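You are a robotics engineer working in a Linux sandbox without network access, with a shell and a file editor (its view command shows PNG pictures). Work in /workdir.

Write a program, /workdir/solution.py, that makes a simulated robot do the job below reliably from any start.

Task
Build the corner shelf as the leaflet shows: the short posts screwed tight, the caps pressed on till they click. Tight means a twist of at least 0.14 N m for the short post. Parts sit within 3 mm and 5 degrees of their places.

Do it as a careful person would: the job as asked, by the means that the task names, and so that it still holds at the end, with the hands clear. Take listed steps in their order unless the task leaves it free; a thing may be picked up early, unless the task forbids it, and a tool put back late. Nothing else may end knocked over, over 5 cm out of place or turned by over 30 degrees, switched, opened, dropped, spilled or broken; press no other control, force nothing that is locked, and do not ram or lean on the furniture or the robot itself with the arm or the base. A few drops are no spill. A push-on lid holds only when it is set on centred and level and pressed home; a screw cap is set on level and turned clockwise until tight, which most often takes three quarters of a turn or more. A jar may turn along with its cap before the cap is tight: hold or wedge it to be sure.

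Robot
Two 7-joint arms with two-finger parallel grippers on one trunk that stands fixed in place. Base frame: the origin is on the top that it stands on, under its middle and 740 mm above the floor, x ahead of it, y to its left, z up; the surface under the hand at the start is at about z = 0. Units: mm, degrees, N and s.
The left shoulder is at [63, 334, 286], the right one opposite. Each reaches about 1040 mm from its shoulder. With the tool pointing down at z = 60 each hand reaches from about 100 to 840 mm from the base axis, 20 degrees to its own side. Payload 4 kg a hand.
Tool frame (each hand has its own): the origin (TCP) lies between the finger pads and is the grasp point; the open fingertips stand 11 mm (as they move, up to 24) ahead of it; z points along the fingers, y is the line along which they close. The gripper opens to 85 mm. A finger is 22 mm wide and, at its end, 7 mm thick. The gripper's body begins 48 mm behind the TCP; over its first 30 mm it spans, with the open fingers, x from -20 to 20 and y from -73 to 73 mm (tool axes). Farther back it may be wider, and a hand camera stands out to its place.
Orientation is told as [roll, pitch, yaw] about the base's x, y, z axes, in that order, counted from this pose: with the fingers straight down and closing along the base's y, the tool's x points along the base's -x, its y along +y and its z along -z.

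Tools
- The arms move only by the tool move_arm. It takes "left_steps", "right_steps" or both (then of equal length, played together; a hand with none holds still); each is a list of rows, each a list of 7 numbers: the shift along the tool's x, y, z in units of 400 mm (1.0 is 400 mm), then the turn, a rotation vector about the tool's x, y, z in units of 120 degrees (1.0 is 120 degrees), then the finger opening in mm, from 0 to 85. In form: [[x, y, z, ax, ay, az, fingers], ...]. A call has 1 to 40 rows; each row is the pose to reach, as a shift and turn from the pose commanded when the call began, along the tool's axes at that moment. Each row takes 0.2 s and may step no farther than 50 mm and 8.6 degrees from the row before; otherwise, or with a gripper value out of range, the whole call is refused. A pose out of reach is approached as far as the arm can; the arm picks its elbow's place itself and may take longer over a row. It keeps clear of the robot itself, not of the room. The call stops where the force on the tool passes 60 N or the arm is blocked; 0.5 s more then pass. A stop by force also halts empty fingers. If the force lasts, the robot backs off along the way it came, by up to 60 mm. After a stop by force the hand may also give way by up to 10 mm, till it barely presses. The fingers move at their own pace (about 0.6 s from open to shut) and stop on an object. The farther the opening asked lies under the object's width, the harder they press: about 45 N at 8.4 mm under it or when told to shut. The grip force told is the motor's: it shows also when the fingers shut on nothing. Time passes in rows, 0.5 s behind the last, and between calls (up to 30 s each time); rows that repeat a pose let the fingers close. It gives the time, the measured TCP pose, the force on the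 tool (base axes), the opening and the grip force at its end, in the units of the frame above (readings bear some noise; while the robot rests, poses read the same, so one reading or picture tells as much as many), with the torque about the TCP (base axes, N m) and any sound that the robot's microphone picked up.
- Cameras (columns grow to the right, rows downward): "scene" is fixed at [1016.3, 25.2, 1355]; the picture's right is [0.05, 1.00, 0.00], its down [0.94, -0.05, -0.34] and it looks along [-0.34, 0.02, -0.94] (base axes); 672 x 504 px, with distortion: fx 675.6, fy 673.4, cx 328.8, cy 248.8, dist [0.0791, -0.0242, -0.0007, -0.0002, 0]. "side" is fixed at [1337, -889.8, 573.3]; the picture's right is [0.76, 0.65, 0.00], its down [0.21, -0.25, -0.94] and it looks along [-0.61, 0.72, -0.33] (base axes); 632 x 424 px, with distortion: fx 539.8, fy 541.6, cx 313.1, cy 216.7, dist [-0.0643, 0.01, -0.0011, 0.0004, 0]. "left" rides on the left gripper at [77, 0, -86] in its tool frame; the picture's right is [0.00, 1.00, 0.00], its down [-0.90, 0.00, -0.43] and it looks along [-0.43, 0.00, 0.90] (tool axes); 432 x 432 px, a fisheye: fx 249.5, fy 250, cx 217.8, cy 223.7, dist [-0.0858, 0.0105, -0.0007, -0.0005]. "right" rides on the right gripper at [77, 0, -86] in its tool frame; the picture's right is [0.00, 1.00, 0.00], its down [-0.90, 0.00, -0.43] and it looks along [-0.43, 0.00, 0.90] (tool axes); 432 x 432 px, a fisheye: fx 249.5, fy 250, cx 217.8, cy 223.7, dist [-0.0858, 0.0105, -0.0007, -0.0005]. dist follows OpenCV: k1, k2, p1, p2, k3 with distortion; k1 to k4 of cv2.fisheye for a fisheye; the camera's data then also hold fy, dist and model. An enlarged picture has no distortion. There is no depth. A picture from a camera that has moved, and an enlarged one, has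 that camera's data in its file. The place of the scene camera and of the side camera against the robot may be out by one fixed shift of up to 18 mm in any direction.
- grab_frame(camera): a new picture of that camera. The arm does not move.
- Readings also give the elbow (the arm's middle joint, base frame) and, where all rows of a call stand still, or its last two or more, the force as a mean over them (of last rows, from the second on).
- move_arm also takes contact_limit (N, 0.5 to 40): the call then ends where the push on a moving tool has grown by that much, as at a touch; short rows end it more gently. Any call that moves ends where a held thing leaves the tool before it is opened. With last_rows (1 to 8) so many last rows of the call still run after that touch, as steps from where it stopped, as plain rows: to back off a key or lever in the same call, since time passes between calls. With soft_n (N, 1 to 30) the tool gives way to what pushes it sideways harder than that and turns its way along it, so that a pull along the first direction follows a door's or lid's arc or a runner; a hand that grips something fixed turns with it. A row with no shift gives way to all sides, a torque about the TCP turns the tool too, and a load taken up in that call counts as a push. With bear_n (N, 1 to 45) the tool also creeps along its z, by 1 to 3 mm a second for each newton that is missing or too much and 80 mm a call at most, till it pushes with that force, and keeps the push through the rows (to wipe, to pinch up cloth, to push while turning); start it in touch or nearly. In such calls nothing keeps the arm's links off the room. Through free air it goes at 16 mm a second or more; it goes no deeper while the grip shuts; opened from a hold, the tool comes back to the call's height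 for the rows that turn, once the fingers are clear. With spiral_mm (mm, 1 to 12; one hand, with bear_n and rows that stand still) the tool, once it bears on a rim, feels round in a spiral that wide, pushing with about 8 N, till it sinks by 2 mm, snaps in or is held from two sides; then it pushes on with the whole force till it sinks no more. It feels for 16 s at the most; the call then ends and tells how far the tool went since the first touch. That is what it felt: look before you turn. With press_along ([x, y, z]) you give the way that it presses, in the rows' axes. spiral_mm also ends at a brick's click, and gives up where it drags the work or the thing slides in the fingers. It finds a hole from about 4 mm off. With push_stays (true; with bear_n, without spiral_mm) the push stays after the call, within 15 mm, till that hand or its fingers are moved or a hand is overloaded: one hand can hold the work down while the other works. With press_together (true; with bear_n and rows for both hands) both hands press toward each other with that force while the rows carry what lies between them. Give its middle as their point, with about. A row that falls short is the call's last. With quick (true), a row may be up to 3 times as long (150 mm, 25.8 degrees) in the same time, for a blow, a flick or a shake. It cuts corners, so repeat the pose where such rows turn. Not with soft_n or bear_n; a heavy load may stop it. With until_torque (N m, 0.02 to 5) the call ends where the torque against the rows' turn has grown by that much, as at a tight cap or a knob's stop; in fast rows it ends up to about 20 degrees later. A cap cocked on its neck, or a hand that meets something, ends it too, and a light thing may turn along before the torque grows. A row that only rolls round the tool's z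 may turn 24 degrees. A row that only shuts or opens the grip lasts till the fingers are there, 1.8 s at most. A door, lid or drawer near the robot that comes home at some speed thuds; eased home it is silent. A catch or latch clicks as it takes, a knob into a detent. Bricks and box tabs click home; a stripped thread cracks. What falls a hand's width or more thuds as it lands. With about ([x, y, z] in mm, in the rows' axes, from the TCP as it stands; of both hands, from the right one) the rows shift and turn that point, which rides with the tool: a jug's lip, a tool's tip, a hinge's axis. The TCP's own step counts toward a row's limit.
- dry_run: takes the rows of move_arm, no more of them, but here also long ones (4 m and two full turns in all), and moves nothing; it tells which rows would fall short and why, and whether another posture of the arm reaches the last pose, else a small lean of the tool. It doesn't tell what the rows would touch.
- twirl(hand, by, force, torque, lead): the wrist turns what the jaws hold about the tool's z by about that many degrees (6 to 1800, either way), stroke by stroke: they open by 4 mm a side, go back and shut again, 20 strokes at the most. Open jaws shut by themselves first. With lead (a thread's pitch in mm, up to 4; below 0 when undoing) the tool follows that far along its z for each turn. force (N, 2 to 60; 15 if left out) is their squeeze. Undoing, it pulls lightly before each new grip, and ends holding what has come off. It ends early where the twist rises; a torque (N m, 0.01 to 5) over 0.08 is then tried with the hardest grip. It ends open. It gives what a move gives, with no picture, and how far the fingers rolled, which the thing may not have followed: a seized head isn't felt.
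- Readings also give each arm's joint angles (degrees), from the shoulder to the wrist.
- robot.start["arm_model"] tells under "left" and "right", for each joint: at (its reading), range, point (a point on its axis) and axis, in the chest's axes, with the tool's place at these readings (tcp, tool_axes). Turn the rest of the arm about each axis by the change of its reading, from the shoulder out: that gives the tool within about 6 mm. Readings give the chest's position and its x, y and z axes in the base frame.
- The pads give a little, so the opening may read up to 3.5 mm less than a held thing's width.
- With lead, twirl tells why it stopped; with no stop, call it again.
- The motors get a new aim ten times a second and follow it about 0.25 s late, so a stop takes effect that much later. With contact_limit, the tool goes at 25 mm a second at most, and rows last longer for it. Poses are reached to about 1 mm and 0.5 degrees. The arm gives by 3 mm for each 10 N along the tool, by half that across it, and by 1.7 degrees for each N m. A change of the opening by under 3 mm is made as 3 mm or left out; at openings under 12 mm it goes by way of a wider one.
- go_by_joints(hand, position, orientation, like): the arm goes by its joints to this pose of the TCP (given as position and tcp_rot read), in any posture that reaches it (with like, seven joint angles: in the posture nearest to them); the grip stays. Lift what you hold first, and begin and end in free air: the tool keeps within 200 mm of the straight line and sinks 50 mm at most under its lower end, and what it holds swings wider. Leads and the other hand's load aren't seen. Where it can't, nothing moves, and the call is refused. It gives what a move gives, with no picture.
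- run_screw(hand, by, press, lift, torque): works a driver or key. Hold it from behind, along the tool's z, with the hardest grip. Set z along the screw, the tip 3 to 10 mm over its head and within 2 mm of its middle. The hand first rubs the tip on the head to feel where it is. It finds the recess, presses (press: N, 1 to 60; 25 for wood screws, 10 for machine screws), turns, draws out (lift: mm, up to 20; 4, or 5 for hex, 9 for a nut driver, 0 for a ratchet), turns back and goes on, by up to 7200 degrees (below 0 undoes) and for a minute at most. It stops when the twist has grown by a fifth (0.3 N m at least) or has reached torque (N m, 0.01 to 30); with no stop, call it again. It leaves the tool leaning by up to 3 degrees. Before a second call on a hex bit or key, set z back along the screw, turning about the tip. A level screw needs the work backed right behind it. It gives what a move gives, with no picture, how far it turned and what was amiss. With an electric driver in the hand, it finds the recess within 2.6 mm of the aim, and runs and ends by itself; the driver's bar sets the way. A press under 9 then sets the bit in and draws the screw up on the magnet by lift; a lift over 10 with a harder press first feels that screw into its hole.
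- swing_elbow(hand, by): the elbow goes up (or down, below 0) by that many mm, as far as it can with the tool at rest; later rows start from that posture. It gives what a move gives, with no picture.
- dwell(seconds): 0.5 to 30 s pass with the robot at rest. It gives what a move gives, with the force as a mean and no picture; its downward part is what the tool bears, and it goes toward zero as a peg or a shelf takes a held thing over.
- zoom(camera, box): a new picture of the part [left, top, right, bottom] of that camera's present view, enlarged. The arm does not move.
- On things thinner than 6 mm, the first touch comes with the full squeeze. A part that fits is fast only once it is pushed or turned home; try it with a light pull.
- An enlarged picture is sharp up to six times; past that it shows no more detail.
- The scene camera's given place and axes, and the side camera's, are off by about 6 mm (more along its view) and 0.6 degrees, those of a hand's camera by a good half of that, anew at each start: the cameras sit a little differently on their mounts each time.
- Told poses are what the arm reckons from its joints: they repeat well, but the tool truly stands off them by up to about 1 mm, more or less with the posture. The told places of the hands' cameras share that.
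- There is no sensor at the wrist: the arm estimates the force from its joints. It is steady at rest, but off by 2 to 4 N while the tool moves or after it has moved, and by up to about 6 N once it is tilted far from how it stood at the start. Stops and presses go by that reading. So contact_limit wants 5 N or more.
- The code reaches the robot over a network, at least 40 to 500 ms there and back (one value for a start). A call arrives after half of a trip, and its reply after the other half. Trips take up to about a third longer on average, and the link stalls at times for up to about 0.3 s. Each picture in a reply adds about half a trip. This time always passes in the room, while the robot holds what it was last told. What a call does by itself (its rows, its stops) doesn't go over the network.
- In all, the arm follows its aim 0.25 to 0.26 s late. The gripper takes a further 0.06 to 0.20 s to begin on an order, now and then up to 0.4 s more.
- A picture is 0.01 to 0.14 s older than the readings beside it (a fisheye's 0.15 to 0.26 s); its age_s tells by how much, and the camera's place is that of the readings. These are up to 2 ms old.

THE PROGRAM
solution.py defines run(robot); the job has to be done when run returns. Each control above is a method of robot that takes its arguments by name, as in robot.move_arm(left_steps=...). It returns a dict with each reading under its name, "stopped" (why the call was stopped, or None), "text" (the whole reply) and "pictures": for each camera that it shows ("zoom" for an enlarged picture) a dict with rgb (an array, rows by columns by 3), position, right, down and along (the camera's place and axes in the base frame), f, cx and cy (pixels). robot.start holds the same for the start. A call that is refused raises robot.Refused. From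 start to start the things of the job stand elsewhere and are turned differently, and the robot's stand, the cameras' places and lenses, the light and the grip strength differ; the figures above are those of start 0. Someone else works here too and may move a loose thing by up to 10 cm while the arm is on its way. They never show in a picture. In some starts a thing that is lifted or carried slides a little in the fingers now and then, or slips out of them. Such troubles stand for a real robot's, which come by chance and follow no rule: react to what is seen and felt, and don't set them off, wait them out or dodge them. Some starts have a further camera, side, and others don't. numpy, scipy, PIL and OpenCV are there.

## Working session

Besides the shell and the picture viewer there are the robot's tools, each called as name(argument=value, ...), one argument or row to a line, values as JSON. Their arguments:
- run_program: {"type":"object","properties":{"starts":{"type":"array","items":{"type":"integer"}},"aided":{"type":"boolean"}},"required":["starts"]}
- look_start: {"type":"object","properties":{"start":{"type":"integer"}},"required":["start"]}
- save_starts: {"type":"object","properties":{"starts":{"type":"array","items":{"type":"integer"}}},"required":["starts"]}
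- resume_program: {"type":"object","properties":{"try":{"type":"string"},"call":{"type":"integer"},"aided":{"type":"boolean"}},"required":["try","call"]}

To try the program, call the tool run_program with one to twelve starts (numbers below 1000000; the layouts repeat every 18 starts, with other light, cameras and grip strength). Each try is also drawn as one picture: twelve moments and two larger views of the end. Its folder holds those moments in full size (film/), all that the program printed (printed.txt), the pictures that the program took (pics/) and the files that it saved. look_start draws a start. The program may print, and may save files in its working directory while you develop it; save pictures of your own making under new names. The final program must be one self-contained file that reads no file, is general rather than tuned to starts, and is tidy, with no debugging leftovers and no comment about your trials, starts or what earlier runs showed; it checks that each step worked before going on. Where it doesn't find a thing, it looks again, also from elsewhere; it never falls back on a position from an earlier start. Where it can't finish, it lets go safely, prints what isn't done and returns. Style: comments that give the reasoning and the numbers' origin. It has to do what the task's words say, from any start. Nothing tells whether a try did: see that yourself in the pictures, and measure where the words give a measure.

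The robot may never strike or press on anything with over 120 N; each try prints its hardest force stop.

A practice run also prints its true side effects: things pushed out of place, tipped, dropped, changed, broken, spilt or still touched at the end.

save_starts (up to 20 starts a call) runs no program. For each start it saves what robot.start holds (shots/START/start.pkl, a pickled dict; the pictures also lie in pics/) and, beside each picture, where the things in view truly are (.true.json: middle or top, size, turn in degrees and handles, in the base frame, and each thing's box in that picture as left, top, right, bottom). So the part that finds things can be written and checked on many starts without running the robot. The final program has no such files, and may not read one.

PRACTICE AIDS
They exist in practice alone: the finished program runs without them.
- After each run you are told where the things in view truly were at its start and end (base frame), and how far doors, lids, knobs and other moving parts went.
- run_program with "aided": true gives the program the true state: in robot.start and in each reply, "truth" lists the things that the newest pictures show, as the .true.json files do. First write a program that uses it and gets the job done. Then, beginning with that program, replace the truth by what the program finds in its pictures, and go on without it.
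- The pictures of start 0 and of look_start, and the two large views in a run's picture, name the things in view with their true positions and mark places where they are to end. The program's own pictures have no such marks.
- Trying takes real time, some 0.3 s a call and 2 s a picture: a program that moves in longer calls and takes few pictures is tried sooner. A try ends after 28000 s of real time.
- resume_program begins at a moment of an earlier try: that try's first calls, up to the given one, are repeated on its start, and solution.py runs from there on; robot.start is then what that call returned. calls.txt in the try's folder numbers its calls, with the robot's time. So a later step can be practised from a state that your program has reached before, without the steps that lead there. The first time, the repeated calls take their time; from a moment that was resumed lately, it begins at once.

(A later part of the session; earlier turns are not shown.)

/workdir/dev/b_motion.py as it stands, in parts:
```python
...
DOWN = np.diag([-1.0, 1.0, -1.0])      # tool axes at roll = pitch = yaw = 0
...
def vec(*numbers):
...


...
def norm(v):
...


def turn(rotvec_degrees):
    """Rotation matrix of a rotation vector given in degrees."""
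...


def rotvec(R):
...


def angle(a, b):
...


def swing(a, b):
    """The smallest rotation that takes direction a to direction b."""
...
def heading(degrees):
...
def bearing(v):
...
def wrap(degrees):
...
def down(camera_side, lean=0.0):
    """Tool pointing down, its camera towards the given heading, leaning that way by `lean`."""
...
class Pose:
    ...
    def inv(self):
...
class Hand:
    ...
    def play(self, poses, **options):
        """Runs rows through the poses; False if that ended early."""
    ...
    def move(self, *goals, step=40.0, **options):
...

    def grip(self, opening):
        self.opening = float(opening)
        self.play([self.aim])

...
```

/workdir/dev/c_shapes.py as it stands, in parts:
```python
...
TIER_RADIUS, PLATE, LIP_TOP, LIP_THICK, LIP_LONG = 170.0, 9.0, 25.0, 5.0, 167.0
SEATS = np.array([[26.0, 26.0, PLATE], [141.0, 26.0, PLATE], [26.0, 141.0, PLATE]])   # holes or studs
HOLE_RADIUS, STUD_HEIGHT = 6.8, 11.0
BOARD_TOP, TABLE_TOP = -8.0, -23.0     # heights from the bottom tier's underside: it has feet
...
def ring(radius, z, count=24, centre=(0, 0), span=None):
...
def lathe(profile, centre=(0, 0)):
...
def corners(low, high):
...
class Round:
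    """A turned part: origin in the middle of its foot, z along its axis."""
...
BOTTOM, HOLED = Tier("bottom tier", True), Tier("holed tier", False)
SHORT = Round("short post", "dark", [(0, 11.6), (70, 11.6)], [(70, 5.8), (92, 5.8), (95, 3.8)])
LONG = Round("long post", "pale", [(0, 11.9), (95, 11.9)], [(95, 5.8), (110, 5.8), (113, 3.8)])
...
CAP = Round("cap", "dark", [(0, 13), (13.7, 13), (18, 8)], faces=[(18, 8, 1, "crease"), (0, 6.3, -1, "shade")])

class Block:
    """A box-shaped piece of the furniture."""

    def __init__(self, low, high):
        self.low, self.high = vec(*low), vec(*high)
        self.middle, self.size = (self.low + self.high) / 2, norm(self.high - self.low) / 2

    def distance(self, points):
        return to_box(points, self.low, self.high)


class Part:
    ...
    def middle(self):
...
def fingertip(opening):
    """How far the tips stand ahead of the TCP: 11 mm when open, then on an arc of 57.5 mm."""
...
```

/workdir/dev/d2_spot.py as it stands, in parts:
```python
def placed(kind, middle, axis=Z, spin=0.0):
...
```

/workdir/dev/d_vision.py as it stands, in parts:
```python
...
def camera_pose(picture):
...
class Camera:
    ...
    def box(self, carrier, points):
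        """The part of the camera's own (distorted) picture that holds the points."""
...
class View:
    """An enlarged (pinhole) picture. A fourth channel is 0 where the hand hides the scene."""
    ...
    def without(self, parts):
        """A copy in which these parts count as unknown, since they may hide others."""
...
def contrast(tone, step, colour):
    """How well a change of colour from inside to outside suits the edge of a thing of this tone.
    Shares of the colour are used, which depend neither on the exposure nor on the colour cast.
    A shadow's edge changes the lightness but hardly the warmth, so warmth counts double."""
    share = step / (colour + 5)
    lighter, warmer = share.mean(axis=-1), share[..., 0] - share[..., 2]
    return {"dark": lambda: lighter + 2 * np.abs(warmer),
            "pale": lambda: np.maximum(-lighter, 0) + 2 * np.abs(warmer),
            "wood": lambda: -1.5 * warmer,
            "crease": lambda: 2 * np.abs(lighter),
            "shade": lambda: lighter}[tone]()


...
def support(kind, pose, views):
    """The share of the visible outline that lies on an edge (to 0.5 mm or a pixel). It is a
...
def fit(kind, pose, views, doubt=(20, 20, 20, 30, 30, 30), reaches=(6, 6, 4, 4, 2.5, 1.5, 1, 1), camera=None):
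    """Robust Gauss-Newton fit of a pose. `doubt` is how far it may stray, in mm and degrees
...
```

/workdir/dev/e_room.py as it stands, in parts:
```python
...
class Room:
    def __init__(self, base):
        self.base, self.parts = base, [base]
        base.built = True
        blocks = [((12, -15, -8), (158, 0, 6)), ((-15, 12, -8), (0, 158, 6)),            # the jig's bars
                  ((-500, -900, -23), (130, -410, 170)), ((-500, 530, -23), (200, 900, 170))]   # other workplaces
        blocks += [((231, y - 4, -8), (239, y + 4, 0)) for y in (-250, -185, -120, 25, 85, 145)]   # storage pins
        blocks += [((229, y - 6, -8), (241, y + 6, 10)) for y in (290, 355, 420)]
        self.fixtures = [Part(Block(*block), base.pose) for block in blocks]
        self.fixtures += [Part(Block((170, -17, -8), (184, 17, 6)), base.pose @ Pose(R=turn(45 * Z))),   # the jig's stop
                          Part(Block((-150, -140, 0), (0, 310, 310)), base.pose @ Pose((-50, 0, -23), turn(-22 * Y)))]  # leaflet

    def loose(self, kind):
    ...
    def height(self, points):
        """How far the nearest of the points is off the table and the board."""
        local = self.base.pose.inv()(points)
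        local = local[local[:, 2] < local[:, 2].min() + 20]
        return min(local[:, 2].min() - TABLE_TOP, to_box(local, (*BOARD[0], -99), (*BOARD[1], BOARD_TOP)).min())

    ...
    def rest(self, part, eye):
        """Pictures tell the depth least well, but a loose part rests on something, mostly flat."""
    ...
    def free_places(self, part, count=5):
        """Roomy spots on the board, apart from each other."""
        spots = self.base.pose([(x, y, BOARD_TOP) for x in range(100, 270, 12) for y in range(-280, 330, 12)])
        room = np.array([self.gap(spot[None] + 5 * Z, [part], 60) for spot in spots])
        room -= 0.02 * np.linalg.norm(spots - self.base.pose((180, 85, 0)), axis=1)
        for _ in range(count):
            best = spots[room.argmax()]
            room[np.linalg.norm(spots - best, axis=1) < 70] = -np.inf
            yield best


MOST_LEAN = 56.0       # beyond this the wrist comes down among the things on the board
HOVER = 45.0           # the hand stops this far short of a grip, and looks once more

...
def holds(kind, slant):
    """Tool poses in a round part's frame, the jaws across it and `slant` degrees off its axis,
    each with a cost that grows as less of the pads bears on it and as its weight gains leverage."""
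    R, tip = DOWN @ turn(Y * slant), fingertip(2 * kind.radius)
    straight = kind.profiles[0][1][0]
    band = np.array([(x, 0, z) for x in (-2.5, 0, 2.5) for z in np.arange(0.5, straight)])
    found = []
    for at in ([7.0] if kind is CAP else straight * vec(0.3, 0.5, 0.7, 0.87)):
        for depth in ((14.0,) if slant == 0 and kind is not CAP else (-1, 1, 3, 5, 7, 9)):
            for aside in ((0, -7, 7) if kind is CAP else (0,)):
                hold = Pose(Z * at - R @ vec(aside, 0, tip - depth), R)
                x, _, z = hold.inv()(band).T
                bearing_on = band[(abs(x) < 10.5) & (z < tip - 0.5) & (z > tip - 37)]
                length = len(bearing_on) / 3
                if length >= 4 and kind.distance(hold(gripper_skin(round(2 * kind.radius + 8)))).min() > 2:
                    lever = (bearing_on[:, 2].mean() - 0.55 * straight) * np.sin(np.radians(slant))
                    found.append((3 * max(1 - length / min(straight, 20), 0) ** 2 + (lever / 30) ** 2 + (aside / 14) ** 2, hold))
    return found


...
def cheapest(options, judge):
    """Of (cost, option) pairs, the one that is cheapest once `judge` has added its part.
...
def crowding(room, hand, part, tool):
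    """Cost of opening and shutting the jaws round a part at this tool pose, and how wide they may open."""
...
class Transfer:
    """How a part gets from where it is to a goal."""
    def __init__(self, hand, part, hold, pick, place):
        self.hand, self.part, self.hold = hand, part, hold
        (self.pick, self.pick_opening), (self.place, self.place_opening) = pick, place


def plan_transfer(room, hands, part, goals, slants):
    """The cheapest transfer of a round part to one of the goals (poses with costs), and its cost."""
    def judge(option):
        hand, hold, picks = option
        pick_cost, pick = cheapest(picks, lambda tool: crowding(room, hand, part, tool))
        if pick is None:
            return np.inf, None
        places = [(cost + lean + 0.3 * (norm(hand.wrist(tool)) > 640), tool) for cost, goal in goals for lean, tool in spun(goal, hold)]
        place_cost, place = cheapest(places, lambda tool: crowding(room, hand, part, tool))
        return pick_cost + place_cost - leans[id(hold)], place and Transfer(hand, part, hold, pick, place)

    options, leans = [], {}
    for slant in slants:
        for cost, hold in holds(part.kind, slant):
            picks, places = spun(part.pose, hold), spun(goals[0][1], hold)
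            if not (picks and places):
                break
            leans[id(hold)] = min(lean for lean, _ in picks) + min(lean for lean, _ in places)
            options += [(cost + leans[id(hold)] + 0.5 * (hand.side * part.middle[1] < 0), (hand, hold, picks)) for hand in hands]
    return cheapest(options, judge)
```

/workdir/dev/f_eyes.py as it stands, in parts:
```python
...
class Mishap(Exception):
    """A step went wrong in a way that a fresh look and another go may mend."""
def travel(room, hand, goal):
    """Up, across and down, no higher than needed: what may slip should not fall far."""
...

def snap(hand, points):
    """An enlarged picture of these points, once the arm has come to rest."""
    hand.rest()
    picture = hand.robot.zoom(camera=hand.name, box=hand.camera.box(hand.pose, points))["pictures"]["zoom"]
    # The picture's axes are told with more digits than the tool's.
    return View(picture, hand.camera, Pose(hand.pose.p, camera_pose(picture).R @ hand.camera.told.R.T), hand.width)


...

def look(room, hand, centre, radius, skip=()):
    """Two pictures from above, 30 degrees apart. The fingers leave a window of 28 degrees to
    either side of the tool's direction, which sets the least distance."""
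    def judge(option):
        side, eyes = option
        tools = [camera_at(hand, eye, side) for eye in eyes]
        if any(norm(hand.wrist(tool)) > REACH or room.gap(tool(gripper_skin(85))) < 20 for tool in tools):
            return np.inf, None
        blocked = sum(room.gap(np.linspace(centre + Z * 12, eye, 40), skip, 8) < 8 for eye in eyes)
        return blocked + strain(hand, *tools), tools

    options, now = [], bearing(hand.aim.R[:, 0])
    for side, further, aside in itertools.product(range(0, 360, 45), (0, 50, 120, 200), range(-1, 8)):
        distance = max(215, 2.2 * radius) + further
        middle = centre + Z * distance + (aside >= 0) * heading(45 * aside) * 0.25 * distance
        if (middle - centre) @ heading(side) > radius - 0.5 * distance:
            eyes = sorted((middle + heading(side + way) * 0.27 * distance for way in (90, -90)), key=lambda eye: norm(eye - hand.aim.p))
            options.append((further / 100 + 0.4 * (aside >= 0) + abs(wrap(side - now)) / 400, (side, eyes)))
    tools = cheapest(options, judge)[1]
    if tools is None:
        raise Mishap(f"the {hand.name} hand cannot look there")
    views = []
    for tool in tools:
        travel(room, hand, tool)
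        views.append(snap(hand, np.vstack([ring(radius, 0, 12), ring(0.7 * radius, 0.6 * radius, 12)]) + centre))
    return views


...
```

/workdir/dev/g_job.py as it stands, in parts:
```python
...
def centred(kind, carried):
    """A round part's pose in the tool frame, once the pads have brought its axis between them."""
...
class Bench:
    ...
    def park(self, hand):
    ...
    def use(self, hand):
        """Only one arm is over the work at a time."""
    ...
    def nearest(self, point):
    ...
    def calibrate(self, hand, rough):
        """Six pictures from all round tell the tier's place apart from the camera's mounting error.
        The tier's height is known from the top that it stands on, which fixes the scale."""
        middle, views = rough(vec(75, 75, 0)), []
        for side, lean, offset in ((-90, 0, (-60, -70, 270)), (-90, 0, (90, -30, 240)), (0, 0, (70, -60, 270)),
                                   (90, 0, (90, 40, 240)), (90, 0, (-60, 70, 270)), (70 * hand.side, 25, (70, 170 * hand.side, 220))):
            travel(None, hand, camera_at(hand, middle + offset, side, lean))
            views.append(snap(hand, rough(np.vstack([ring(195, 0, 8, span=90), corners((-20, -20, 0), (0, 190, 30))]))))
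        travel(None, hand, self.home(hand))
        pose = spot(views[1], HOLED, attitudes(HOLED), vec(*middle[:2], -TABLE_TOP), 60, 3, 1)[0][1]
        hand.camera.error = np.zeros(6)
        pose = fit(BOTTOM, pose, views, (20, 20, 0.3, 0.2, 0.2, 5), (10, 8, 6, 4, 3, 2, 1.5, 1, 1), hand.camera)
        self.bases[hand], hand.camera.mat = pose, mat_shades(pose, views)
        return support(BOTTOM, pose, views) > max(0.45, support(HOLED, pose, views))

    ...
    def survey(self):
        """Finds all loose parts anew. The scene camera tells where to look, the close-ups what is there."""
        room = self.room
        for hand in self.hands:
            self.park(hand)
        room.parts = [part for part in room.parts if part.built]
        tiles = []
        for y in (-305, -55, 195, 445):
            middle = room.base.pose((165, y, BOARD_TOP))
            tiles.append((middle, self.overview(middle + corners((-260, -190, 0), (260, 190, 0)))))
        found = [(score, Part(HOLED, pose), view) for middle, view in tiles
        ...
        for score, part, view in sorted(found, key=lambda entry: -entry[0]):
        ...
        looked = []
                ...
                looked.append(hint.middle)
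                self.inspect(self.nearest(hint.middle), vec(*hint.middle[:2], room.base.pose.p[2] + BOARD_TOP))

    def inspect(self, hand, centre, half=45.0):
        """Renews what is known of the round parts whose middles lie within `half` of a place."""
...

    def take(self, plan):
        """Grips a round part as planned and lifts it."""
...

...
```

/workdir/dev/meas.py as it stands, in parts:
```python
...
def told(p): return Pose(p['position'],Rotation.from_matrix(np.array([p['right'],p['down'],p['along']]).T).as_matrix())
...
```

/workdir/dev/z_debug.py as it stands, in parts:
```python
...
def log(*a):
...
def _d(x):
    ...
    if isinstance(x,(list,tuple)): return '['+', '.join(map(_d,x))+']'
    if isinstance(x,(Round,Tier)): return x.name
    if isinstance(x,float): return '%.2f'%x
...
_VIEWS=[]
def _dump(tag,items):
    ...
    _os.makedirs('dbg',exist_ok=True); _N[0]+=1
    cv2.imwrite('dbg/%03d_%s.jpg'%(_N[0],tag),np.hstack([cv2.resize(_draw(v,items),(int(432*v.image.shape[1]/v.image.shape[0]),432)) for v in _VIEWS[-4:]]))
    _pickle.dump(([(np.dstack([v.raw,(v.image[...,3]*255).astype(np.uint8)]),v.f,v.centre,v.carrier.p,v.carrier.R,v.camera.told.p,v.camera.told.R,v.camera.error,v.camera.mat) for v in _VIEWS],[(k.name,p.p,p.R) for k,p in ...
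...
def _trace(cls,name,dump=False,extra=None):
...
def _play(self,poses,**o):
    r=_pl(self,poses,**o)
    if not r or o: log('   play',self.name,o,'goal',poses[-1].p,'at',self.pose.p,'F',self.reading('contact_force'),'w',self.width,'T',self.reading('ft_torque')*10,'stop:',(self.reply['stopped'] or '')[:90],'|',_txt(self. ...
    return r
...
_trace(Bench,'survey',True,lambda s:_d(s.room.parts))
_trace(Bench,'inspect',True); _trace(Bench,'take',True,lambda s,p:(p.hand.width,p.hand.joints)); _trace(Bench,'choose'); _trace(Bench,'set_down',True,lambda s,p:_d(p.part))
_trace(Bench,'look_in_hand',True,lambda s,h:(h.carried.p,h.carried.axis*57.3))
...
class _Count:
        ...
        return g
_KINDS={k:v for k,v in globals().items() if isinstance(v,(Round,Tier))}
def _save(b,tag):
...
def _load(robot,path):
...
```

```bash
cd /workdir && python3 - <<'E'
p='dev/c_shapes.py'; s=open(p).read()
s=s.replace('''

class Block:''','''# What each round part goes onto, as far as it stands out of the tier.
PEGS = {SHORT: Round("stud", "peg", [(0, 4), (9, 4), (STUD_HEIGHT, 2.8)]),
        LONG: Round("short post's spigot", "peg", [(0, 5.8), (13, 5.8), (16, 3.8)]),
        CAP: Round("long post's spigot", "peg", [(0, 5.8), (6, 5.8), (9, 3.8)])}


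class Block:''')
open(p,'w').write(s)
p='dev/d_vision.py'; s=open(p).read()
s=s.replace('''            "crease":''','''            "peg": lambda: 1.5 * warmer,
            "crease":''')
open(p,'w').write(s)

p='dev/b_motion.py'; s=open(p).read()
s=s.replace('''    def grip(self, opening):''','''    def settle(self, goal):
        """Goes to a pose and makes up for the millimetre by which the arm falls short of its aim."""
        self.move(goal, step=10)
        for _ in range(2):
            miss = self.pose.inv() @ goal
            if norm(miss.p) > 0.4:
                self.move(self.aim @ miss)

    def feel(self, shift, limit=5.0):
        """Creeps along until the tool meets something; tells whether it did."""
        return not self.move(self.aim + shift, step=1.5, contact_limit=limit)

    def bear(self, force, rows=3, **options):
        """Presses straight down, however the tool leans."""
        self.play([self.aim] * rows, bear_n=force, press_along=(-self.aim.R[2]).tolist(), **options)

    def twirl(self, by, torque):
        """Screws on; True once the twist has risen to the torque. The studs have a pitch of 1.25 mm."""
        self.reply = self.robot.twirl(hand=self.name, by=by, force=20, torque=torque, lead=1.25)
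        self.aim, self.opening = self.pose, self.width
        return "torque asked" in (self.reply["stopped"] or "")

    def grip(self, opening):''')
open(p,'w').write(s)

p='dev/f_eyes.py'; s=open(p).read()
s=s.replace('''def look(room, hand, centre, radius, skip=()):
    """Two pictures from above, 30 degrees apart.''','''def look(room, hand, centre, radius, skip=(), frames=None):
    """Pictures from two places above, 30 degrees apart.''')
s=s.replace('''        views.append(snap(hand, np.vstack([ring(radius, 0, 12), ring(0.7 * radius, 0.6 * radius, 12)]) + centre))''',
'''        views += snap(hand, *(frames or [lathe([(0, radius), (0.6 * radius, 0.7 * radius)]) + centre]))''')
s=s.replace('''def snap(hand, points):
    """An enlarged picture of these points, once the arm has come to rest."""
    hand.rest()
    picture = hand.robot.zoom(camera=hand.name, box=hand.camera.box(hand.pose, points))["pictures"]["zoom"]
    # The picture's axes are told with more digits than the tool's.
    return View(picture, hand.camera, Pose(hand.pose.p, camera_pose(picture).R @ hand.camera.told.R.T), hand.width)
''','''def snap(hand, *frames):
    """An enlarged picture of each set of points, once the arm has come to rest."""
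    hand.rest()
    boxes = [hand.camera.box(hand.pose, points) for points in frames]
    pictures = [hand.robot.zoom(camera=hand.name, box=box)["pictures"]["zoom"] for box in boxes]
    # A picture's axes are told with more digits than the tool's.
    return [View(picture, hand.camera, Pose(hand.pose.p, camera_pose(picture).R @ hand.camera.told.R.T), hand.width)
            for picture in pictures]
''')
open(p,'w').write(s)

p='dev/g_job.py'; s=open(p).read()
s=s.replace("views.append(snap(hand, rough(np.vstack([ring(195, 0, 8, span=90), corners((-20, -20, 0), (0, 190, 30))]))))","views += snap(hand, rough(np.vstack([ring(195, 0, 8, span=90), corners((-20, -20, 0), (0, 190, 30))])))")
s=s[:s.index("    def take(self, plan):")]
s+='''    def approach(self, hand, part, tool, opening):
        """Brings the open jaws round a part, after a last look from close by:
        it may have been moved while the arm was on its way."""
        room, kind, before = self.room, part.kind, part.pose
        self.use(hand).grip(opening)
        travel(room, hand, tool + tool.axis * -HOVER)
        covers = [other for other in room.loose(HOLED) if other.middle[2] > part.middle[2] + 10]
        views = [view.without(covers) for view in snap(hand, *frames(part))]
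        part.pose = fit(kind, before, views, (1.5, 1.5, 1.5, 1, 1, 1), (3, 2, 1.5, 1, 1))
        if support(kind, part.pose, views) < 0.3:
            raise Mishap(f"a {kind.name} is no longer where it was")
        if isinstance(kind, Round) and not part.built:
            room.rest(part, views[0].pose.p)
        tool = part.pose @ before.inv() @ tool
        hand.settle(tool + tool.axis * -20)
        if not hand.move(hand.aim + tool.axis * 20, step=5, contact_limit=10) and norm(hand.pose.p - tool.p) > 2.5:
            hand.move(tool + tool.axis * -HOVER)
            raise Mishap(f"the fingers met something on their way to a {kind.name}")

    def take(self, plan):
        """Grips a part as planned and lifts it."""
        hand, part = plan.hand, plan.part
        self.approach(hand, part, plan.pick, plan.pick_opening)
        hand.grip(0)
        hand.held, hand.carried = part, hand.pose.inv() @ part.pose
        if isinstance(part.kind, Round):
            hand.carried = centred(part.kind, hand.carried)
        self.check_grip(hand)
        hand.move(hand.aim + Z * 40, step=15)
        self.check_grip(hand)

    def check_grip(self, hand):
        """The opening reads up to 3.5 mm under the width of what is held."""
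        if not -4 < hand.width - hand.held.kind.width < 2.5:
            raise Mishap(f"a {hand.held.kind.name} is not in the {hand.name} hand as it should be")

    def look_in_hand(self, hand):
        """Measures how the held part sits now: it can slide and turn between the pads, but no more."""
        kind = hand.held.kind
        views = snap(hand, *frames(Part(kind, hand.pose @ hand.carried)))
        self.check_grip(hand)
        pose, doubt = views[0].carrier @ hand.carried, (3, 3, 3, 3, 3, 1)
        if isinstance(kind, Round):
            # Turned so that its own y is the tool's, which makes the doubts easy to state.
            pose, doubt = pose @ Pose(R=turn(Z * (bearing(hand.carried.R[1]) - 90))), (3, 0.5, 3, 0.5, 3, 0.1)
        pose = fit(kind, pose, views, doubt, (4, 3, 2, 1.5, 1, 1))
        hand.carried = views[0].carrier.inv() @ pose
        return support(kind, pose, views)

    def let_go(self, hand, opening):
        hand.held.pose = hand.pose @ hand.carried
        hand.held = None
        hand.grip(opening)
        hand.move(hand.aim + hand.aim.axis * -HOVER, step=15)

    def set_down(self, plan):
        """Sets the held part on the board, feeling for it."""
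        hand = plan.hand
        travel(self.room, hand, plan.place + Z * 25)
        self.look_in_hand(hand)
        hand.move(plan.aimed(plan.goal) + Z * 8, step=10)
        hand.feel(Z * -12)
        self.let_go(hand, plan.place_opening)

    def fetch(self, kind, goal):
        """Gets a round part of this kind into a hand, held so that it can go to its goal, and gives the plan."""
        room = self.room
        if not room.loose(kind):
            raise Mishap(f"no {kind.name} is to be seen")
        part = min(room.loose(kind), key=lambda part: self.choose(part, goal)[0])
        for _ in range(4):
            near = [found for found in self.inspect(self.nearest(part.middle), part.middle, 25) if found.kind is kind]
            if not near:
                raise Mishap(f"a {kind.name} is no longer where it was")
            part = min(near, key=lambda found: norm(found.middle - part.middle))
            _, plan, final = self.choose(part, goal)
            if plan is None:
                raise Mishap(f"there is no room to grip a {kind.name}")
            self.take(plan)
            if final:
                return plan
            self.set_down(plan)
        raise Mishap(f"a {kind.name} does not stay as it is set down")

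    def choose(self, part, goal):
        """The next move for a part: to its goal if it can be turned upright on the way, else upright
        onto the board, else flat onto the board so that it can be stood up from there."""
        room, kind = self.room, part.kind

        def upright():
            return [(0.1 * rank, placed(kind, spot + kind.middle)) for rank, spot in enumerate(room.free_places(part))]

        def flat():
            poses = [placed(kind, spot + Z * kind.radius, heading(way)) for spot in room.free_places(part) for way in range(90, 271, 45)]
            costs = [(standing_up(room, self.hands, part, pose), pose) for pose in poses]
            return [(cost, pose) for cost, pose in costs if cost < np.inf and norm(pose.p - part.pose.p) > 15]

        best = np.inf, None, False
        for handicap, goals in ((0, lambda: [(0, goal)]), (3, upright), (6, flat)):
            if best[0] > handicap + 1:
                cost, plan = plan_transfer(room, self.hands, part, goals())
                if cost + handicap < best[0]:
                    best = cost + handicap, plan, handicap == 0
        return best


def frames(part):
    """What to enlarge in order to measure a part: a round one as a whole, a tier by its three corners."""
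    if isinstance(part.kind, Tier):
        return [part.pose(lathe([(0, 38), (LIP_TOP, 38)], seat)) for seat in SEATS]
    points = part.pose(part.kind.skin)
    return [np.vstack([points + step for step in 9 * np.vstack([np.eye(3), -np.eye(3)])])]
'''
s=s.replace('''self.inspect(self.nearest(hint.middle), vec(*hint.middle[:2], room.base.pose.p[2] + BOARD_TOP))''','''self.inspect(self.nearest(hint.middle), hint.middle)''')
s=s.replace('''        room = self.room

        def there(part):''','''        room = self.room
        centre = vec(*centre[:2], room.board)

        def there(part):''')
open(p,'w').write(s)

p='dev/e_room.py'; s=open(p).read()
s=s.replace('''        self.base, self.parts = base, [base]
''','''        self.base, self.parts = base, [base]
        self.jig, self.board = base.pose, base.pose.p[2] + BOARD_TOP
''')
s=s.replace("local = self.base.pose.inv()(points)","local = self.jig.inv()(points)").replace("spots = self.base.pose([","spots = self.jig([").replace("spots - self.base.pose((180, 85, 0))","spots - self.jig((180, 85, 0))")
s=s.replace('''        (self.pick, self.pick_opening), (self.place, self.place_opening) = pick, place
''','''        (self.pick, self.pick_opening), (self.place, self.place_opening) = pick, place
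        self.goal = self.place @ hold.inv()

    def aimed(self, goal):
        """The tool pose that puts the part at a goal, for how it really sits in the hand."""
        carried = self.hand.carried
        if isinstance(self.part.kind, Tier):
            return goal @ carried.inv()
        R = swing(self.place.R @ carried.axis, goal.axis) @ self.place.R
        return Pose(goal.p - R @ carried.p, R)
''')
s=s.replace('''def plan_transfer(room, hands, part, goals, slants):''','''def standing_up(room, hands, part, pose):
    """Cost of the grip that would stand a part up if it lay in this pose."""
    options = [(cost + lean, (hand, tool)) for slant in (45, -45) for cost, hold in sorted(holds(part.kind, slant), key=lambda pair: pair[0])[:3]
               for lean, tool in spun(pose, hold) for hand in hands]
    return cheapest(options, lambda option: crowding(room, option[0], part, option[1]))[0]


def plan_transfer(room, hands, part, goals):''')
s=s.replace('''    for slant in slants:
''','''    for slant in SLANTS if goals else ():
''')
s=s.replace('''HOVER = 45.0 ''','''SLANTS = [0] + [sign * slant for slant in (15, 30, 37, 45, 53, 60, 75, 90, 105, 120, 135) for sign in (1, -1)]
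HOVER = 45.0 ''')
s=s.replace('''    straight = kind.profiles[0][1][0]
''','''    straight = kind.profiles[0][1][0]
''')
s+='''

def plan_tier(room, hands, tier, goal):
    """A tier is held by a lip, level with its centre of mass (72 mm from the corner) so that it does not swing."""
    def judge(option):
        hand, hold = option
        (pick_cost, pick), (place_cost, place) = (crowding(room, hand, tier, pose @ hold) for pose in (tier.pose, goal))
        return pick_cost + place_cost, pick and place and Transfer(hand, tier, hold, pick, place)

    options, height = [], PLATE + 2.5 + fingertip(LIP_THICK)
    for along, (way, lip), back in itertools.product((72, 62, 85, 100), ((0, X), (90, Y)), (0, 180)):
        hold = Pose(lip * along + (X + Y - lip) * LIP_THICK / 2 + Z * height, down(way + back))
        options += [(abs(along - 72) / 15 + back / 180 + 0.5 * (hand.side * tier.middle[1] < 0), (hand, hold)) for hand in hands]
    return cheapest(options, judge)
'''
open(p,'w').write(s)
E
cat > dev/h_build.py <<'E'


# ---------------------------------------------------------------------------------------------
# The leaflet's steps.
# ---------------------------------------------------------------------------------------------

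class Place:
    """Where a part belongs: on a seat of a tier, or (a tier) over three posts."""

    def __init__(self, kind, on, seat=None):
        self.kind, self.on, self.seat, self.part = kind, on, seat, None

    @property
    def pose(self):
        if self.seat is not None:
            return self.on.part.pose @ Pose(self.seat)
        tips = np.array([post.part.pose(Z * post.kind.height) for post in self.on])
        seats = SEATS * (1, 1, 0)
        have, want = ((points - points.mean(axis=0)) @ (1, 1j, 0) for points in (seats, tips))
        R = turn(Z * np.angle(np.vdot(have, want), deg=True))
        shoulder = self.on[0].on.part.pose.p[2] + PLATE + self.on[0].kind.body
        return Pose((*(tips.mean(axis=0) - R @ seats.mean(axis=0))[:2], shoulder), R)

    def fill(self, part, pose):
        self.part, part.pose, part.built = part, pose, True


class Job(Bench):
    def set_up(self):
        super().set_up()
        tier = Place(BOTTOM, None)
        tier.fill(self.room.base, self.room.base.pose)
        self.places = [tier]
        for kind in (SHORT, LONG, CAP):
            self.places += [Place(kind, tier, seat) for seat in SEATS]
            if kind is not CAP:
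                tier = Place(HOLED, self.places[-3:])
                self.places.append(tier)

    def review(self, hand):
        """Measures the top tier and what stands on it."""
        room = self.room
        top = [place for place in self.places if isinstance(place.kind, Tier) and place.part][-1]
        above = [place for place in self.places if place.on is top]
        tier, height = top.part, PLATE + above[0].kind.height
        rounds = [part for part in room.parts if part.built and isinstance(part.kind, Round) and part.middle[2] > tier.pose.p[2] - 60]
        views = look(room, self.use(hand), tier.middle + Z * height / 3, 125, room.parts,
                     [tier.pose(lathe([(0, 40), (height, 18)], seat)) for seat in SEATS])
        bare = [view.without(rounds) for view in views]
        pose = fit(tier.kind, tier.pose, bare, (3, 3, 1, 0.5, 0.5, 2), (5, 4, 3, 2, 1.5, 1, 1))
        notes = [(support(tier.kind, pose, bare), (tier.pose.inv() @ pose).p, rotvec(tier.pose.R.T @ pose.R))]
        change = pose @ tier.pose.inv()
        for part in [tier] + [place.part for place in above if place.part]:
            part.pose = change @ part.pose
        for k, place in enumerate(above):
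            if place.part:
                place.part.pose = fit(place.kind, place.pose, views[k::3], (1, 1, 3, 2, 2, 1), (4, 3, 2, 1.5, 1, 1))
                notes.append((support(place.kind, place.part.pose, views[k::3]), (place.pose.inv() @ place.part.pose).p, place.part.tilt))
        return notes

    def set_on(self, place):
        """Sets a round part on its peg, and lets it go there."""
        plan = self.fetch(place.kind, place.pose)
        hand, peg = plan.hand, Part(PEGS[place.kind], place.pose)
        # From this height the camera sees the peg past the part, in the arm's posture for setting it on.
        travel(self.room, hand, plan.place + Z * (peg.kind.height + 40))
        self.look_in_hand(hand)
        views = [view.without([Part(place.kind, hand.pose @ hand.carried)]) for view in snap(hand, *frames(peg))]
        seen = fit(peg.kind, peg.pose, views, (2, 2, 0.05, 0.1, 0.1, 0.1), (4, 3, 2, 1.5, 1, 1))
        log("peg", seen.p - peg.pose.p, support(peg.kind, seen, views))
        if support(peg.kind, seen, views) > 0.4:
            peg.pose = seen
        tool = plan.aimed(Pose(peg.pose.p))
        hand.settle(tool + Z * (peg.kind.height + 4))
        hand.feel(Z * -(peg.kind.height + 8))
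        log("foot", hand.pose.p - tool.p)
        if hand.pose.p[2] - tool.p[2] > peg.kind.height - 3:
            hand.bear(8, spiral_mm=4)
            log("foot", hand.pose.p - tool.p)
        self.let_go(hand, plan.place_opening)
        place.fill(plan.part, plan.part.pose)
        return hand

    def from_above(self, part, hold, first):
        """The hand and the tool pose for working along the axis of a part that stands in its place."""
        options = [(0.5 * (hand is not first) + abs(wrap(bearing(tool.R[:, 0]) - bearing(hand.aim.R[:, 0]))) / 400, (hand, tool))
                   for hand in self.hands for _, tool in spun(Pose(part.pose.p), hold)]
        return cheapest(options, lambda option: (crowding(self.room, option[0], part, option[1])[0], option))[1]

    def screw_on(self, place):
        first = self.set_on(place)
        post = place.part
        post.pose = Pose(post.pose.p)
        hand, tool = self.from_above(post, holds(SHORT, 0)[-1][1], first)
        self.approach(hand, post, tool, 37)
        start = hand.pose.p
        for _ in range(4):
            if hand.twirl(1800, 0.2):
                break
        hand.twirl(30, 0.25)
        log("sank", hand.pose.p - start)
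        hand.grip(40)
        hand.move(hand.aim + Z * 65, step=15)
        post.pose = place.pose
        self.review(hand)

    def lay_tier(self, place):
        room = self.room
        tier = min(room.loose(HOLED), key=lambda tier: plan_tier(room, self.hands, tier, place.pose)[0])
        hand = self.nearest(tier.middle)
        self.review(hand)
        views = look(room, hand, tier.middle, 125, [tier], frames(tier))
        tier.pose = fit(HOLED, tier.pose, views, (5, 5, 3, 2, 2, 3))
        log("tier", tier.pose.p, rotvec(tier.pose.R), support(HOLED, tier.pose, views))
        plan = plan_tier(room, self.hands, tier, place.pose)[1]
        hand, peg = plan.hand, place.on[0].kind.height - place.on[0].kind.body
        self.take(plan)
        travel(room, hand, plan.place + Z * (peg + 25))
        self.look_in_hand(hand)
        tool = plan.aimed(place.pose)
        hand.settle(tool + Z * (peg + 4))
        hand.feel(Z * -(peg + 8))
        log("tier foot", hand.pose.p - tool.p)
        if hand.pose.p[2] - tool.p[2] > 4:
            hand.bear(8, spiral_mm=4)
            log("tier foot", hand.pose.p - tool.p)
        self.let_go(hand, plan.place_opening)
        place.fill(tier, place.pose)
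        self.review(hand)

    def press_on(self, place):
        first = self.set_on(place)
        cap = place.part
        hand, tool = self.from_above(cap, Pose(Z * (CAP.height + fingertip(0)), DOWN), first)
        hand.grip(0)
        travel(self.room, hand, tool + Z * 20)
        hand.settle(tool + Z * 6)
        hand.feel(Z * -14)
        log("cap top", hand.pose.p - place.pose.p - Z * (CAP.height + fingertip(0)))
        for force in (10, 20, 30, 45):
            hand.bear(force, 5)
            log("cap top", hand.pose.p - place.pose.p - Z * (CAP.height + fingertip(0)))
        hand.move(hand.aim + Z * 40, step=10)
        cap.pose = place.pose
        self.review(hand)
E
python3 - <<'E'
p='/workdir/dev/z_debug.py'; s=open(p).read()
s=s.replace("_trace(Bench,'inspect',True);","_trace(Job,'review',True); _trace(Job,'set_on',True); _trace(Bench,'approach',True,lambda s,h,p,*a:_d(p))\n_trace(Bench,'inspect',True);")
s=s.replace("    if isinstance(x,(Round,Tier)): return x.name","    if isinstance(x,Place): return x.kind.name\n    if isinstance(x,(Round,Tier)): return x.name")
s=s.replace("_KINDS={k:v for k,v in globals().items() if isinstance(v,(Round,Tier))}","_KINDS={k:v for k,v in globals().items() if isinstance(v,(Round,Tier))}")
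s=s.replace("    if not r or o: log(","    if not r or 'bear_n' in o: log(")
s=s.replace("for v in _VIEWS[-4:]]","for v in _VIEWS[-6:]]")
open(p,'w').write(s)
E
cat > dev/x9.py <<'E'
RESUME=None
def run(robot):
    if RESUME: b=_load(robot,RESUME)
    else:
        b=Job(_Count(robot)); b.set_up(); b.survey()
    for k,place in enumerate(b.places):
        if place.part: continue
        _save(b,'p%d'%k)
        {SHORT:b.screw_on,HOLED:b.lay_tier,LONG:b.set_on,CAP:b.press_on}[place.kind](place)
    for h in b.hands: b.park(h)
E
./build.sh g_job.py h_build.py z_debug.py x9.py
```

```text
(no output)
```

run_program(
  starts=[1],
)

```text
start 1: the program crashed; ended at 596 s after 184 calls; force stops 0; side effects: none; picture: runs/015_start1/film.png
truly, at the start (base frame, mm): holed tier middle [450.0, -190.0, 53.0], turned 90.0 degrees; holed tier middle [450.0, 320.0, 53.0], turned 90.0 degrees; long post middle [600.0, 270.0, 72.0], turned 90.0 degrees; long post middle [600.0, 335.0, 72.0], turned 90.0 degrees; long post middle [600.0, 400.0, 72.0], turned 90.0 degrees; short post middle [585.0, -126.0, 27.0], turned 118.0 degrees; post cap middle [479.0, 201.0, 24.0], turned -60.0 degrees; short post middle [650.0, -136.0, 27.0], turned 171.0 degrees; post cap middle [674.0, -55.0, 9.0], turned -153.0 degrees; short post middle [484.0, -326.0, 27.0], turned 88.0 degrees; post cap middle [491.0, -123.0, 24.0], turned 125.0 degrees; corner shelf leaflet middle [183.0, 60.0, 133.0], turned 90.0 degrees; studded bottom tier middle [450.0, 65.0, 32.0], turned 90.0 degrees; corner shelf kit board middle [495.0, 65.0, 20.0], turned 90.0 degrees
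truly, at the end (base frame, mm): holed tier middle [450.0, -191.0, 53.0], turned 90.0 degrees; holed tier middle [450.0, 319.0, 53.0], turned 90.0 degrees; long post middle [600.0, 270.0, 72.0], turned 90.0 degrees; long post middle [600.0, 335.0, 72.0], turned 90.0 degrees; long post middle [600.0, 400.0, 72.0], turned 90.0 degrees; short post middle [585.0, -126.0, 27.0], turned 118.0 degrees; post cap middle [479.0, 201.0, 24.0], turned -60.0 degrees; short post middle [391.0, 4.0, 80.0], turned -14.0 degrees; post cap middle [674.0, -55.0, 9.0], turned -153.0 degrees; short post middle [506.0, 5.0, 80.0], turned -87.0 degrees; post cap middle [491.0, -123.0, 24.0], turned 125.0 degrees; studded bottom tier middle [449.0, 64.0, 32.0], turned 90.0 degrees; corner shelf kit board middle [495.0, 65.0, 20.0], turned 90.0 degrees; corner shelf leaflet middle [183.0, 60.0, 133.0], turned 90.0 degrees; seat cover middle [289.0, 669.0, 58.0], its own corners [[418.0, 786.0, 59.0], [170.0, 791.0, 59.0], [163.0, 558.0, 59.0], [411.0, 554.0, 59.0]], 100% lying open; stool seat board middle [290.0, 670.0, 49.0], turned 180.0 degrees
truly, parts that move: first panel cam turns from 0 (shut) to 170 (open) degrees: -0 at the start, -0 to -0 on the way, -0 at the end; island right top drawer slides from 0 (shut) to 351 (open) mm: 0 at the start, 0 to 0 on the way, 0 at the end
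Traceback (most recent call last):
  File "solution.py", line 1542, in run
    {SHORT:b.screw_on,HOLED:b.lay_tier,LONG:b.set_on,CAP:b.press_on}[place.kind](place)
    ~~~~~~~~~~~~~~~~~~~~~~~~~~~~~~~~~~~~~~~~~~~~~~~~~~~~~~~~~~~~~~~~~~~~~~~~~~~~^^^^^^^
  File "solution.py", line 1384, in screw_on
    first = self.set_on(place)
  File "solution.py", line 1484, in g
    r=f(self,*a,**k); return r
  File "solution.py", line 1356, in set_on
    plan = self.fetch(place.kind, place.pose)
  File "solution.py", line 1259, in fetch
    raise Mishap(f"there is no room to grip a {kind.name}")
<run_path>.Mishap: there is no room to grip a short post
```

```bash
cd /workdir && tail -n +12 runs/015_start1/log.txt | cut -c1-300
```

```text
  167/ 144 STATE p1 call 80
  167/ 145 choose [S[ 650.3 -136.2   27.2] t90 b-98, P[391.5   6.1  31.8] lean180 cam0] => [1.28, right P[ 648.  -152.5   42.2] lean45 cam82 -> P[404.3  -1.4  95.9] lean45 cam-30 open 37/37, True]   (1s)
  167/ 146 choose [S[ 484.4 -325.9   26.6] t90 b-2, P[391.5   6.1  31.8] lean180 cam0] => [4.52, right P[ 510.6 -327.    43.6] lean37 cam-2 -> P[403.3  -5.9 105.5] lean53 cam135 open 32/37, True]   (1s)
  167/ 147 choose [S[ 585.5 -126.1   26.9] t90 b28, P[391.5   6.1  31.8] lean180 cam0] => [inf, None, False]   (1s)
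  179/ 157 inspect [right, [ 650.3 -136.2   27.2], 25] => [S[ 650.  -136.4   27. ] t90 b-98]  #7 (10s)
  179/ 158 choose [S[ 650.  -136.4   27. ] t90 b-98, P[391.5   6.1  31.8] lean180 cam0] => [1.28, right P[ 647.6 -152.7   41.9] lean45 cam82 -> P[404.3  -1.4  95.9] lean45 cam-30 open 37/37, True]   (0s)
  196/ 171 approach [right, S[ 650.3 -136.2   27. ] t90 b-99, P[ 647.6 -152.7   41.9] lean45 cam82, 37.20] => None S[ 650.3 -136.2   27. ] t90 b-99 #8 (13s)
  199/ 176 take [right P[ 647.6 -152.7   41.9] lean45 cam82 -> P[404.3  -1.4  95.9] lean45 cam-30 open 37/37] => None (23.1, array([-28.8,  66. , -49. ,  81.5,  -2.7,  39.4,  88.6]))  (18s)
  207/ 187 look_in_hand [right] => 0.87 (array([35. ,  0.2, 55.2]), array([-40.2,  -0.1, -40.9])) #9 (3s)
  209/ 190 peg [-0.8  0.1 -0. ] 0.8840845716116436
  214/ 199    play right {'contact_limit': 5.0} goal [402.7  -0.6  91.7] at [402.9  -1.  101.6] F [ 0.9 -0.8  0.9] w 23.1 T [-0.4 -0.9  1.5] stop: stopped in row 10 (right hand): the force on the tool changed by as much as was asked; the | 
  214/ 199 foot [ 0.2 -0.4  5.9]
  217/ 203 set_on [short post] => right  #10 (59s)
  229/ 212 approach [right, S[390.6   6.5  85.4] t0 b-127, P[390.9   6.1 108.9] lean0 cam-30, 37] => None S[390.6   6.5  85.4] t0 b-127 #11 (10s)
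  229/ 323    twirl {'hand': 'right', 'by': 1800, 'force': 20, 'torque': 0.2, 'lead': 1.25} -> [389.6, 5.4, 106.7] [0.07, -0.01, 0.14] stop: None | fingers rolled: 850.0 strokes: 6
  290/ 438    twirl {'hand': 'right', 'by': 1800, 'force': 20, 'torque': 0.2, 'lead': 1.25} -> [391.2, 5.1, 105.3] [0.0, -0.01, 0.06] stop: the twist at the wrist rose to the torque asked for | fingers rolled: 579.0 strokes: 6
  353/ 459    twirl {'hand': 'right', 'by': 30, 'force': 20, 'torque': 0.25, 'lead': 1.25} -> [391.1, 5.4, 105.6] [0.03, 0.05, 0.09] stop: the twist at the wrist rose to the torque asked for | fingers rolled: 2.0 strokes: 2
  364/ 459 sank [ 0.2 -0.4 -3.4]
  378/ 472 review [right] => [[0.63, [ 2.1 -0.7 -0.5], [-0.  -0.2  0.7]], [0.33, [-0.1  0.   1.3], 0.07]]  #12 (11s)
  378/ 472 STATE p2 call 128
  378/ 473 choose [S[ 484.4 -325.9   26.6] t90 b-2, P[508.3   7.2  32.2] lean180 cam1] => [4.52, right P[ 510.6 -327.    43.6] lean37 cam-2 -> P[516.4  -7.4 106. ] lean53 cam121 open 32/37, True]   (1s)
  378/ 474 choose [S[ 585.5 -126.1   26.9] t90 b28, P[508.3   7.2  32.2] lean180 cam1] => [inf, None, False]   (1s)
  391/ 486 inspect [right, [ 484.4 -325.9   26.6], 25] => [S[ 482.4 -325.8   26.6] t90 b-2]  #13 (13s)
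  391/ 487 choose [S[ 482.4 -325.8   26.6] t90 b-2, P[508.3   7.2  32.2] lean180 cam1] => [4.57, right P[ 508.6 -326.8   43.5] lean37 cam-2 -> P[516.4  -7.4 106. ] lean53 cam121 open 32/37, True]   (1s)
  407/ 499 approach [right, S[ 479.9 -326.3   26.6] t90 b-2, P[ 508.6 -326.8   43.5] lean37 cam-2, 32.20] => None S[ 479.9 -326.3   26.6] t90 b-2 #14 (11s)
  410/ 503 take [right P[ 508.6 -326.8   43.5] lean37 cam-2 -> P[516.4  -7.4 106. ] lean53 cam121 open 32/37] => None (23.9, array([ 0.3, 59.7,  1.7, 61.9, -2.1, 95.1, -0.6]))  (16s)
  418/ 514 look_in_hand [right] => 0.54 (array([-48.6,   0.3,  56. ]), array([ 46.4,   0. , -33.7])) #15 (3s)
  420/ 516 peg [0. 0. 0.] 0.0
  428/ 526    play right {'contact_limit': 5.0} goal [515.9  -8.1 100. ] at [516.6  -7.5 108.6] F [-0.5  0.   0.3] w 23.9 T [-0.2 -2.5  2.9] stop: stopped in row 11 (right hand): the force on the tool changed by as much as was asked; the | 
  428/ 526 foot [-0.  -0.1  4.1]
  431/ 529 set_on [short post] => right  #16 (57s)
  443/ 538 approach [right, S[508.5   7.   84.8] t0 b-98, P[508.1   7.2 107.5] lean0 cam120, 37] => None S[508.5   7.   84.8] t0 b-98 #17 (9s)
  443/ 639    twirl {'hand': 'right', 'by': 1800, 'force': 20, 'torque': 0.2, 'lead': 1.25} -> [504.9, 5.9, 105.2] [-0.31, -0.04, 0.09] stop: None | fingers rolled: 1000.0 strokes: 6
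  508/ 715    twirl {'hand': 'right', 'by': 1800, 'force': 20, 'torque': 0.2, 'lead': 1.25} -> [504.2, 4.9, 103.6] [-0.24, 0.04, 0.13] stop: the twist at the wrist rose to the torque asked for | fingers rolled: 425.0 strokes: 5
  558/ 733    twirl {'hand': 'right', 'by': 30, 'force': 20, 'torque': 0.25, 'lead': 1.25} -> [504.4, 4.6, 103.5] [-0.22, 0.15, 0.0] stop: the twist at the wrist rose to the torque asked for | fingers rolled: 7.0 strokes: 2
  570/ 733 sank [-4.1 -1.  -4.7]
  583/ 746 review [right] => [[0.76, [-2.7 -1.2  0.3], [ 0.1  0.2 -0.3]], [0.35, [0.3 0.2 1.7], 0.26], [0.39, [0.4 0.2 1. ], 0.38]]  #18 (10s)
  583/ 746 STATE p3 call 178
  583/ 746 choose [S[ 585.5 -126.1   26.9] t90 b28, P[390.  119.2  31.9] lean180 cam0] => [inf, None, False]   (1s)
  595/ 755 inspect [right, [ 585.5 -126.1   26.9], 25] => [S[ 585.4 -126.2   27. ] t90 b28]  #19 (9s)
  595/ 756 choose [S[ 585.4 -126.2   27. ] t90 b28, P[390.  119.2  31.9] lean180 cam0] => [inf, None, False]   (1s)
  595/ 756 set_on [short post] => RAISED   (10s)
```

```bash
cd /workdir/runs/015_start1/dbg && python3 - <<'E'
import cv2,numpy as np
a=[cv2.imread(f) for f in ('010_set_on.jpg','015_look_in_hand.jpg','016_set_on.jpg')]
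r=cv2.imread('018_review.jpg')
cv2.imwrite('/tmp/m.png',np.vstack([np.hstack(a),r[:,:1296],r[:,1296:]]))
E
```

```text
(no output)
```

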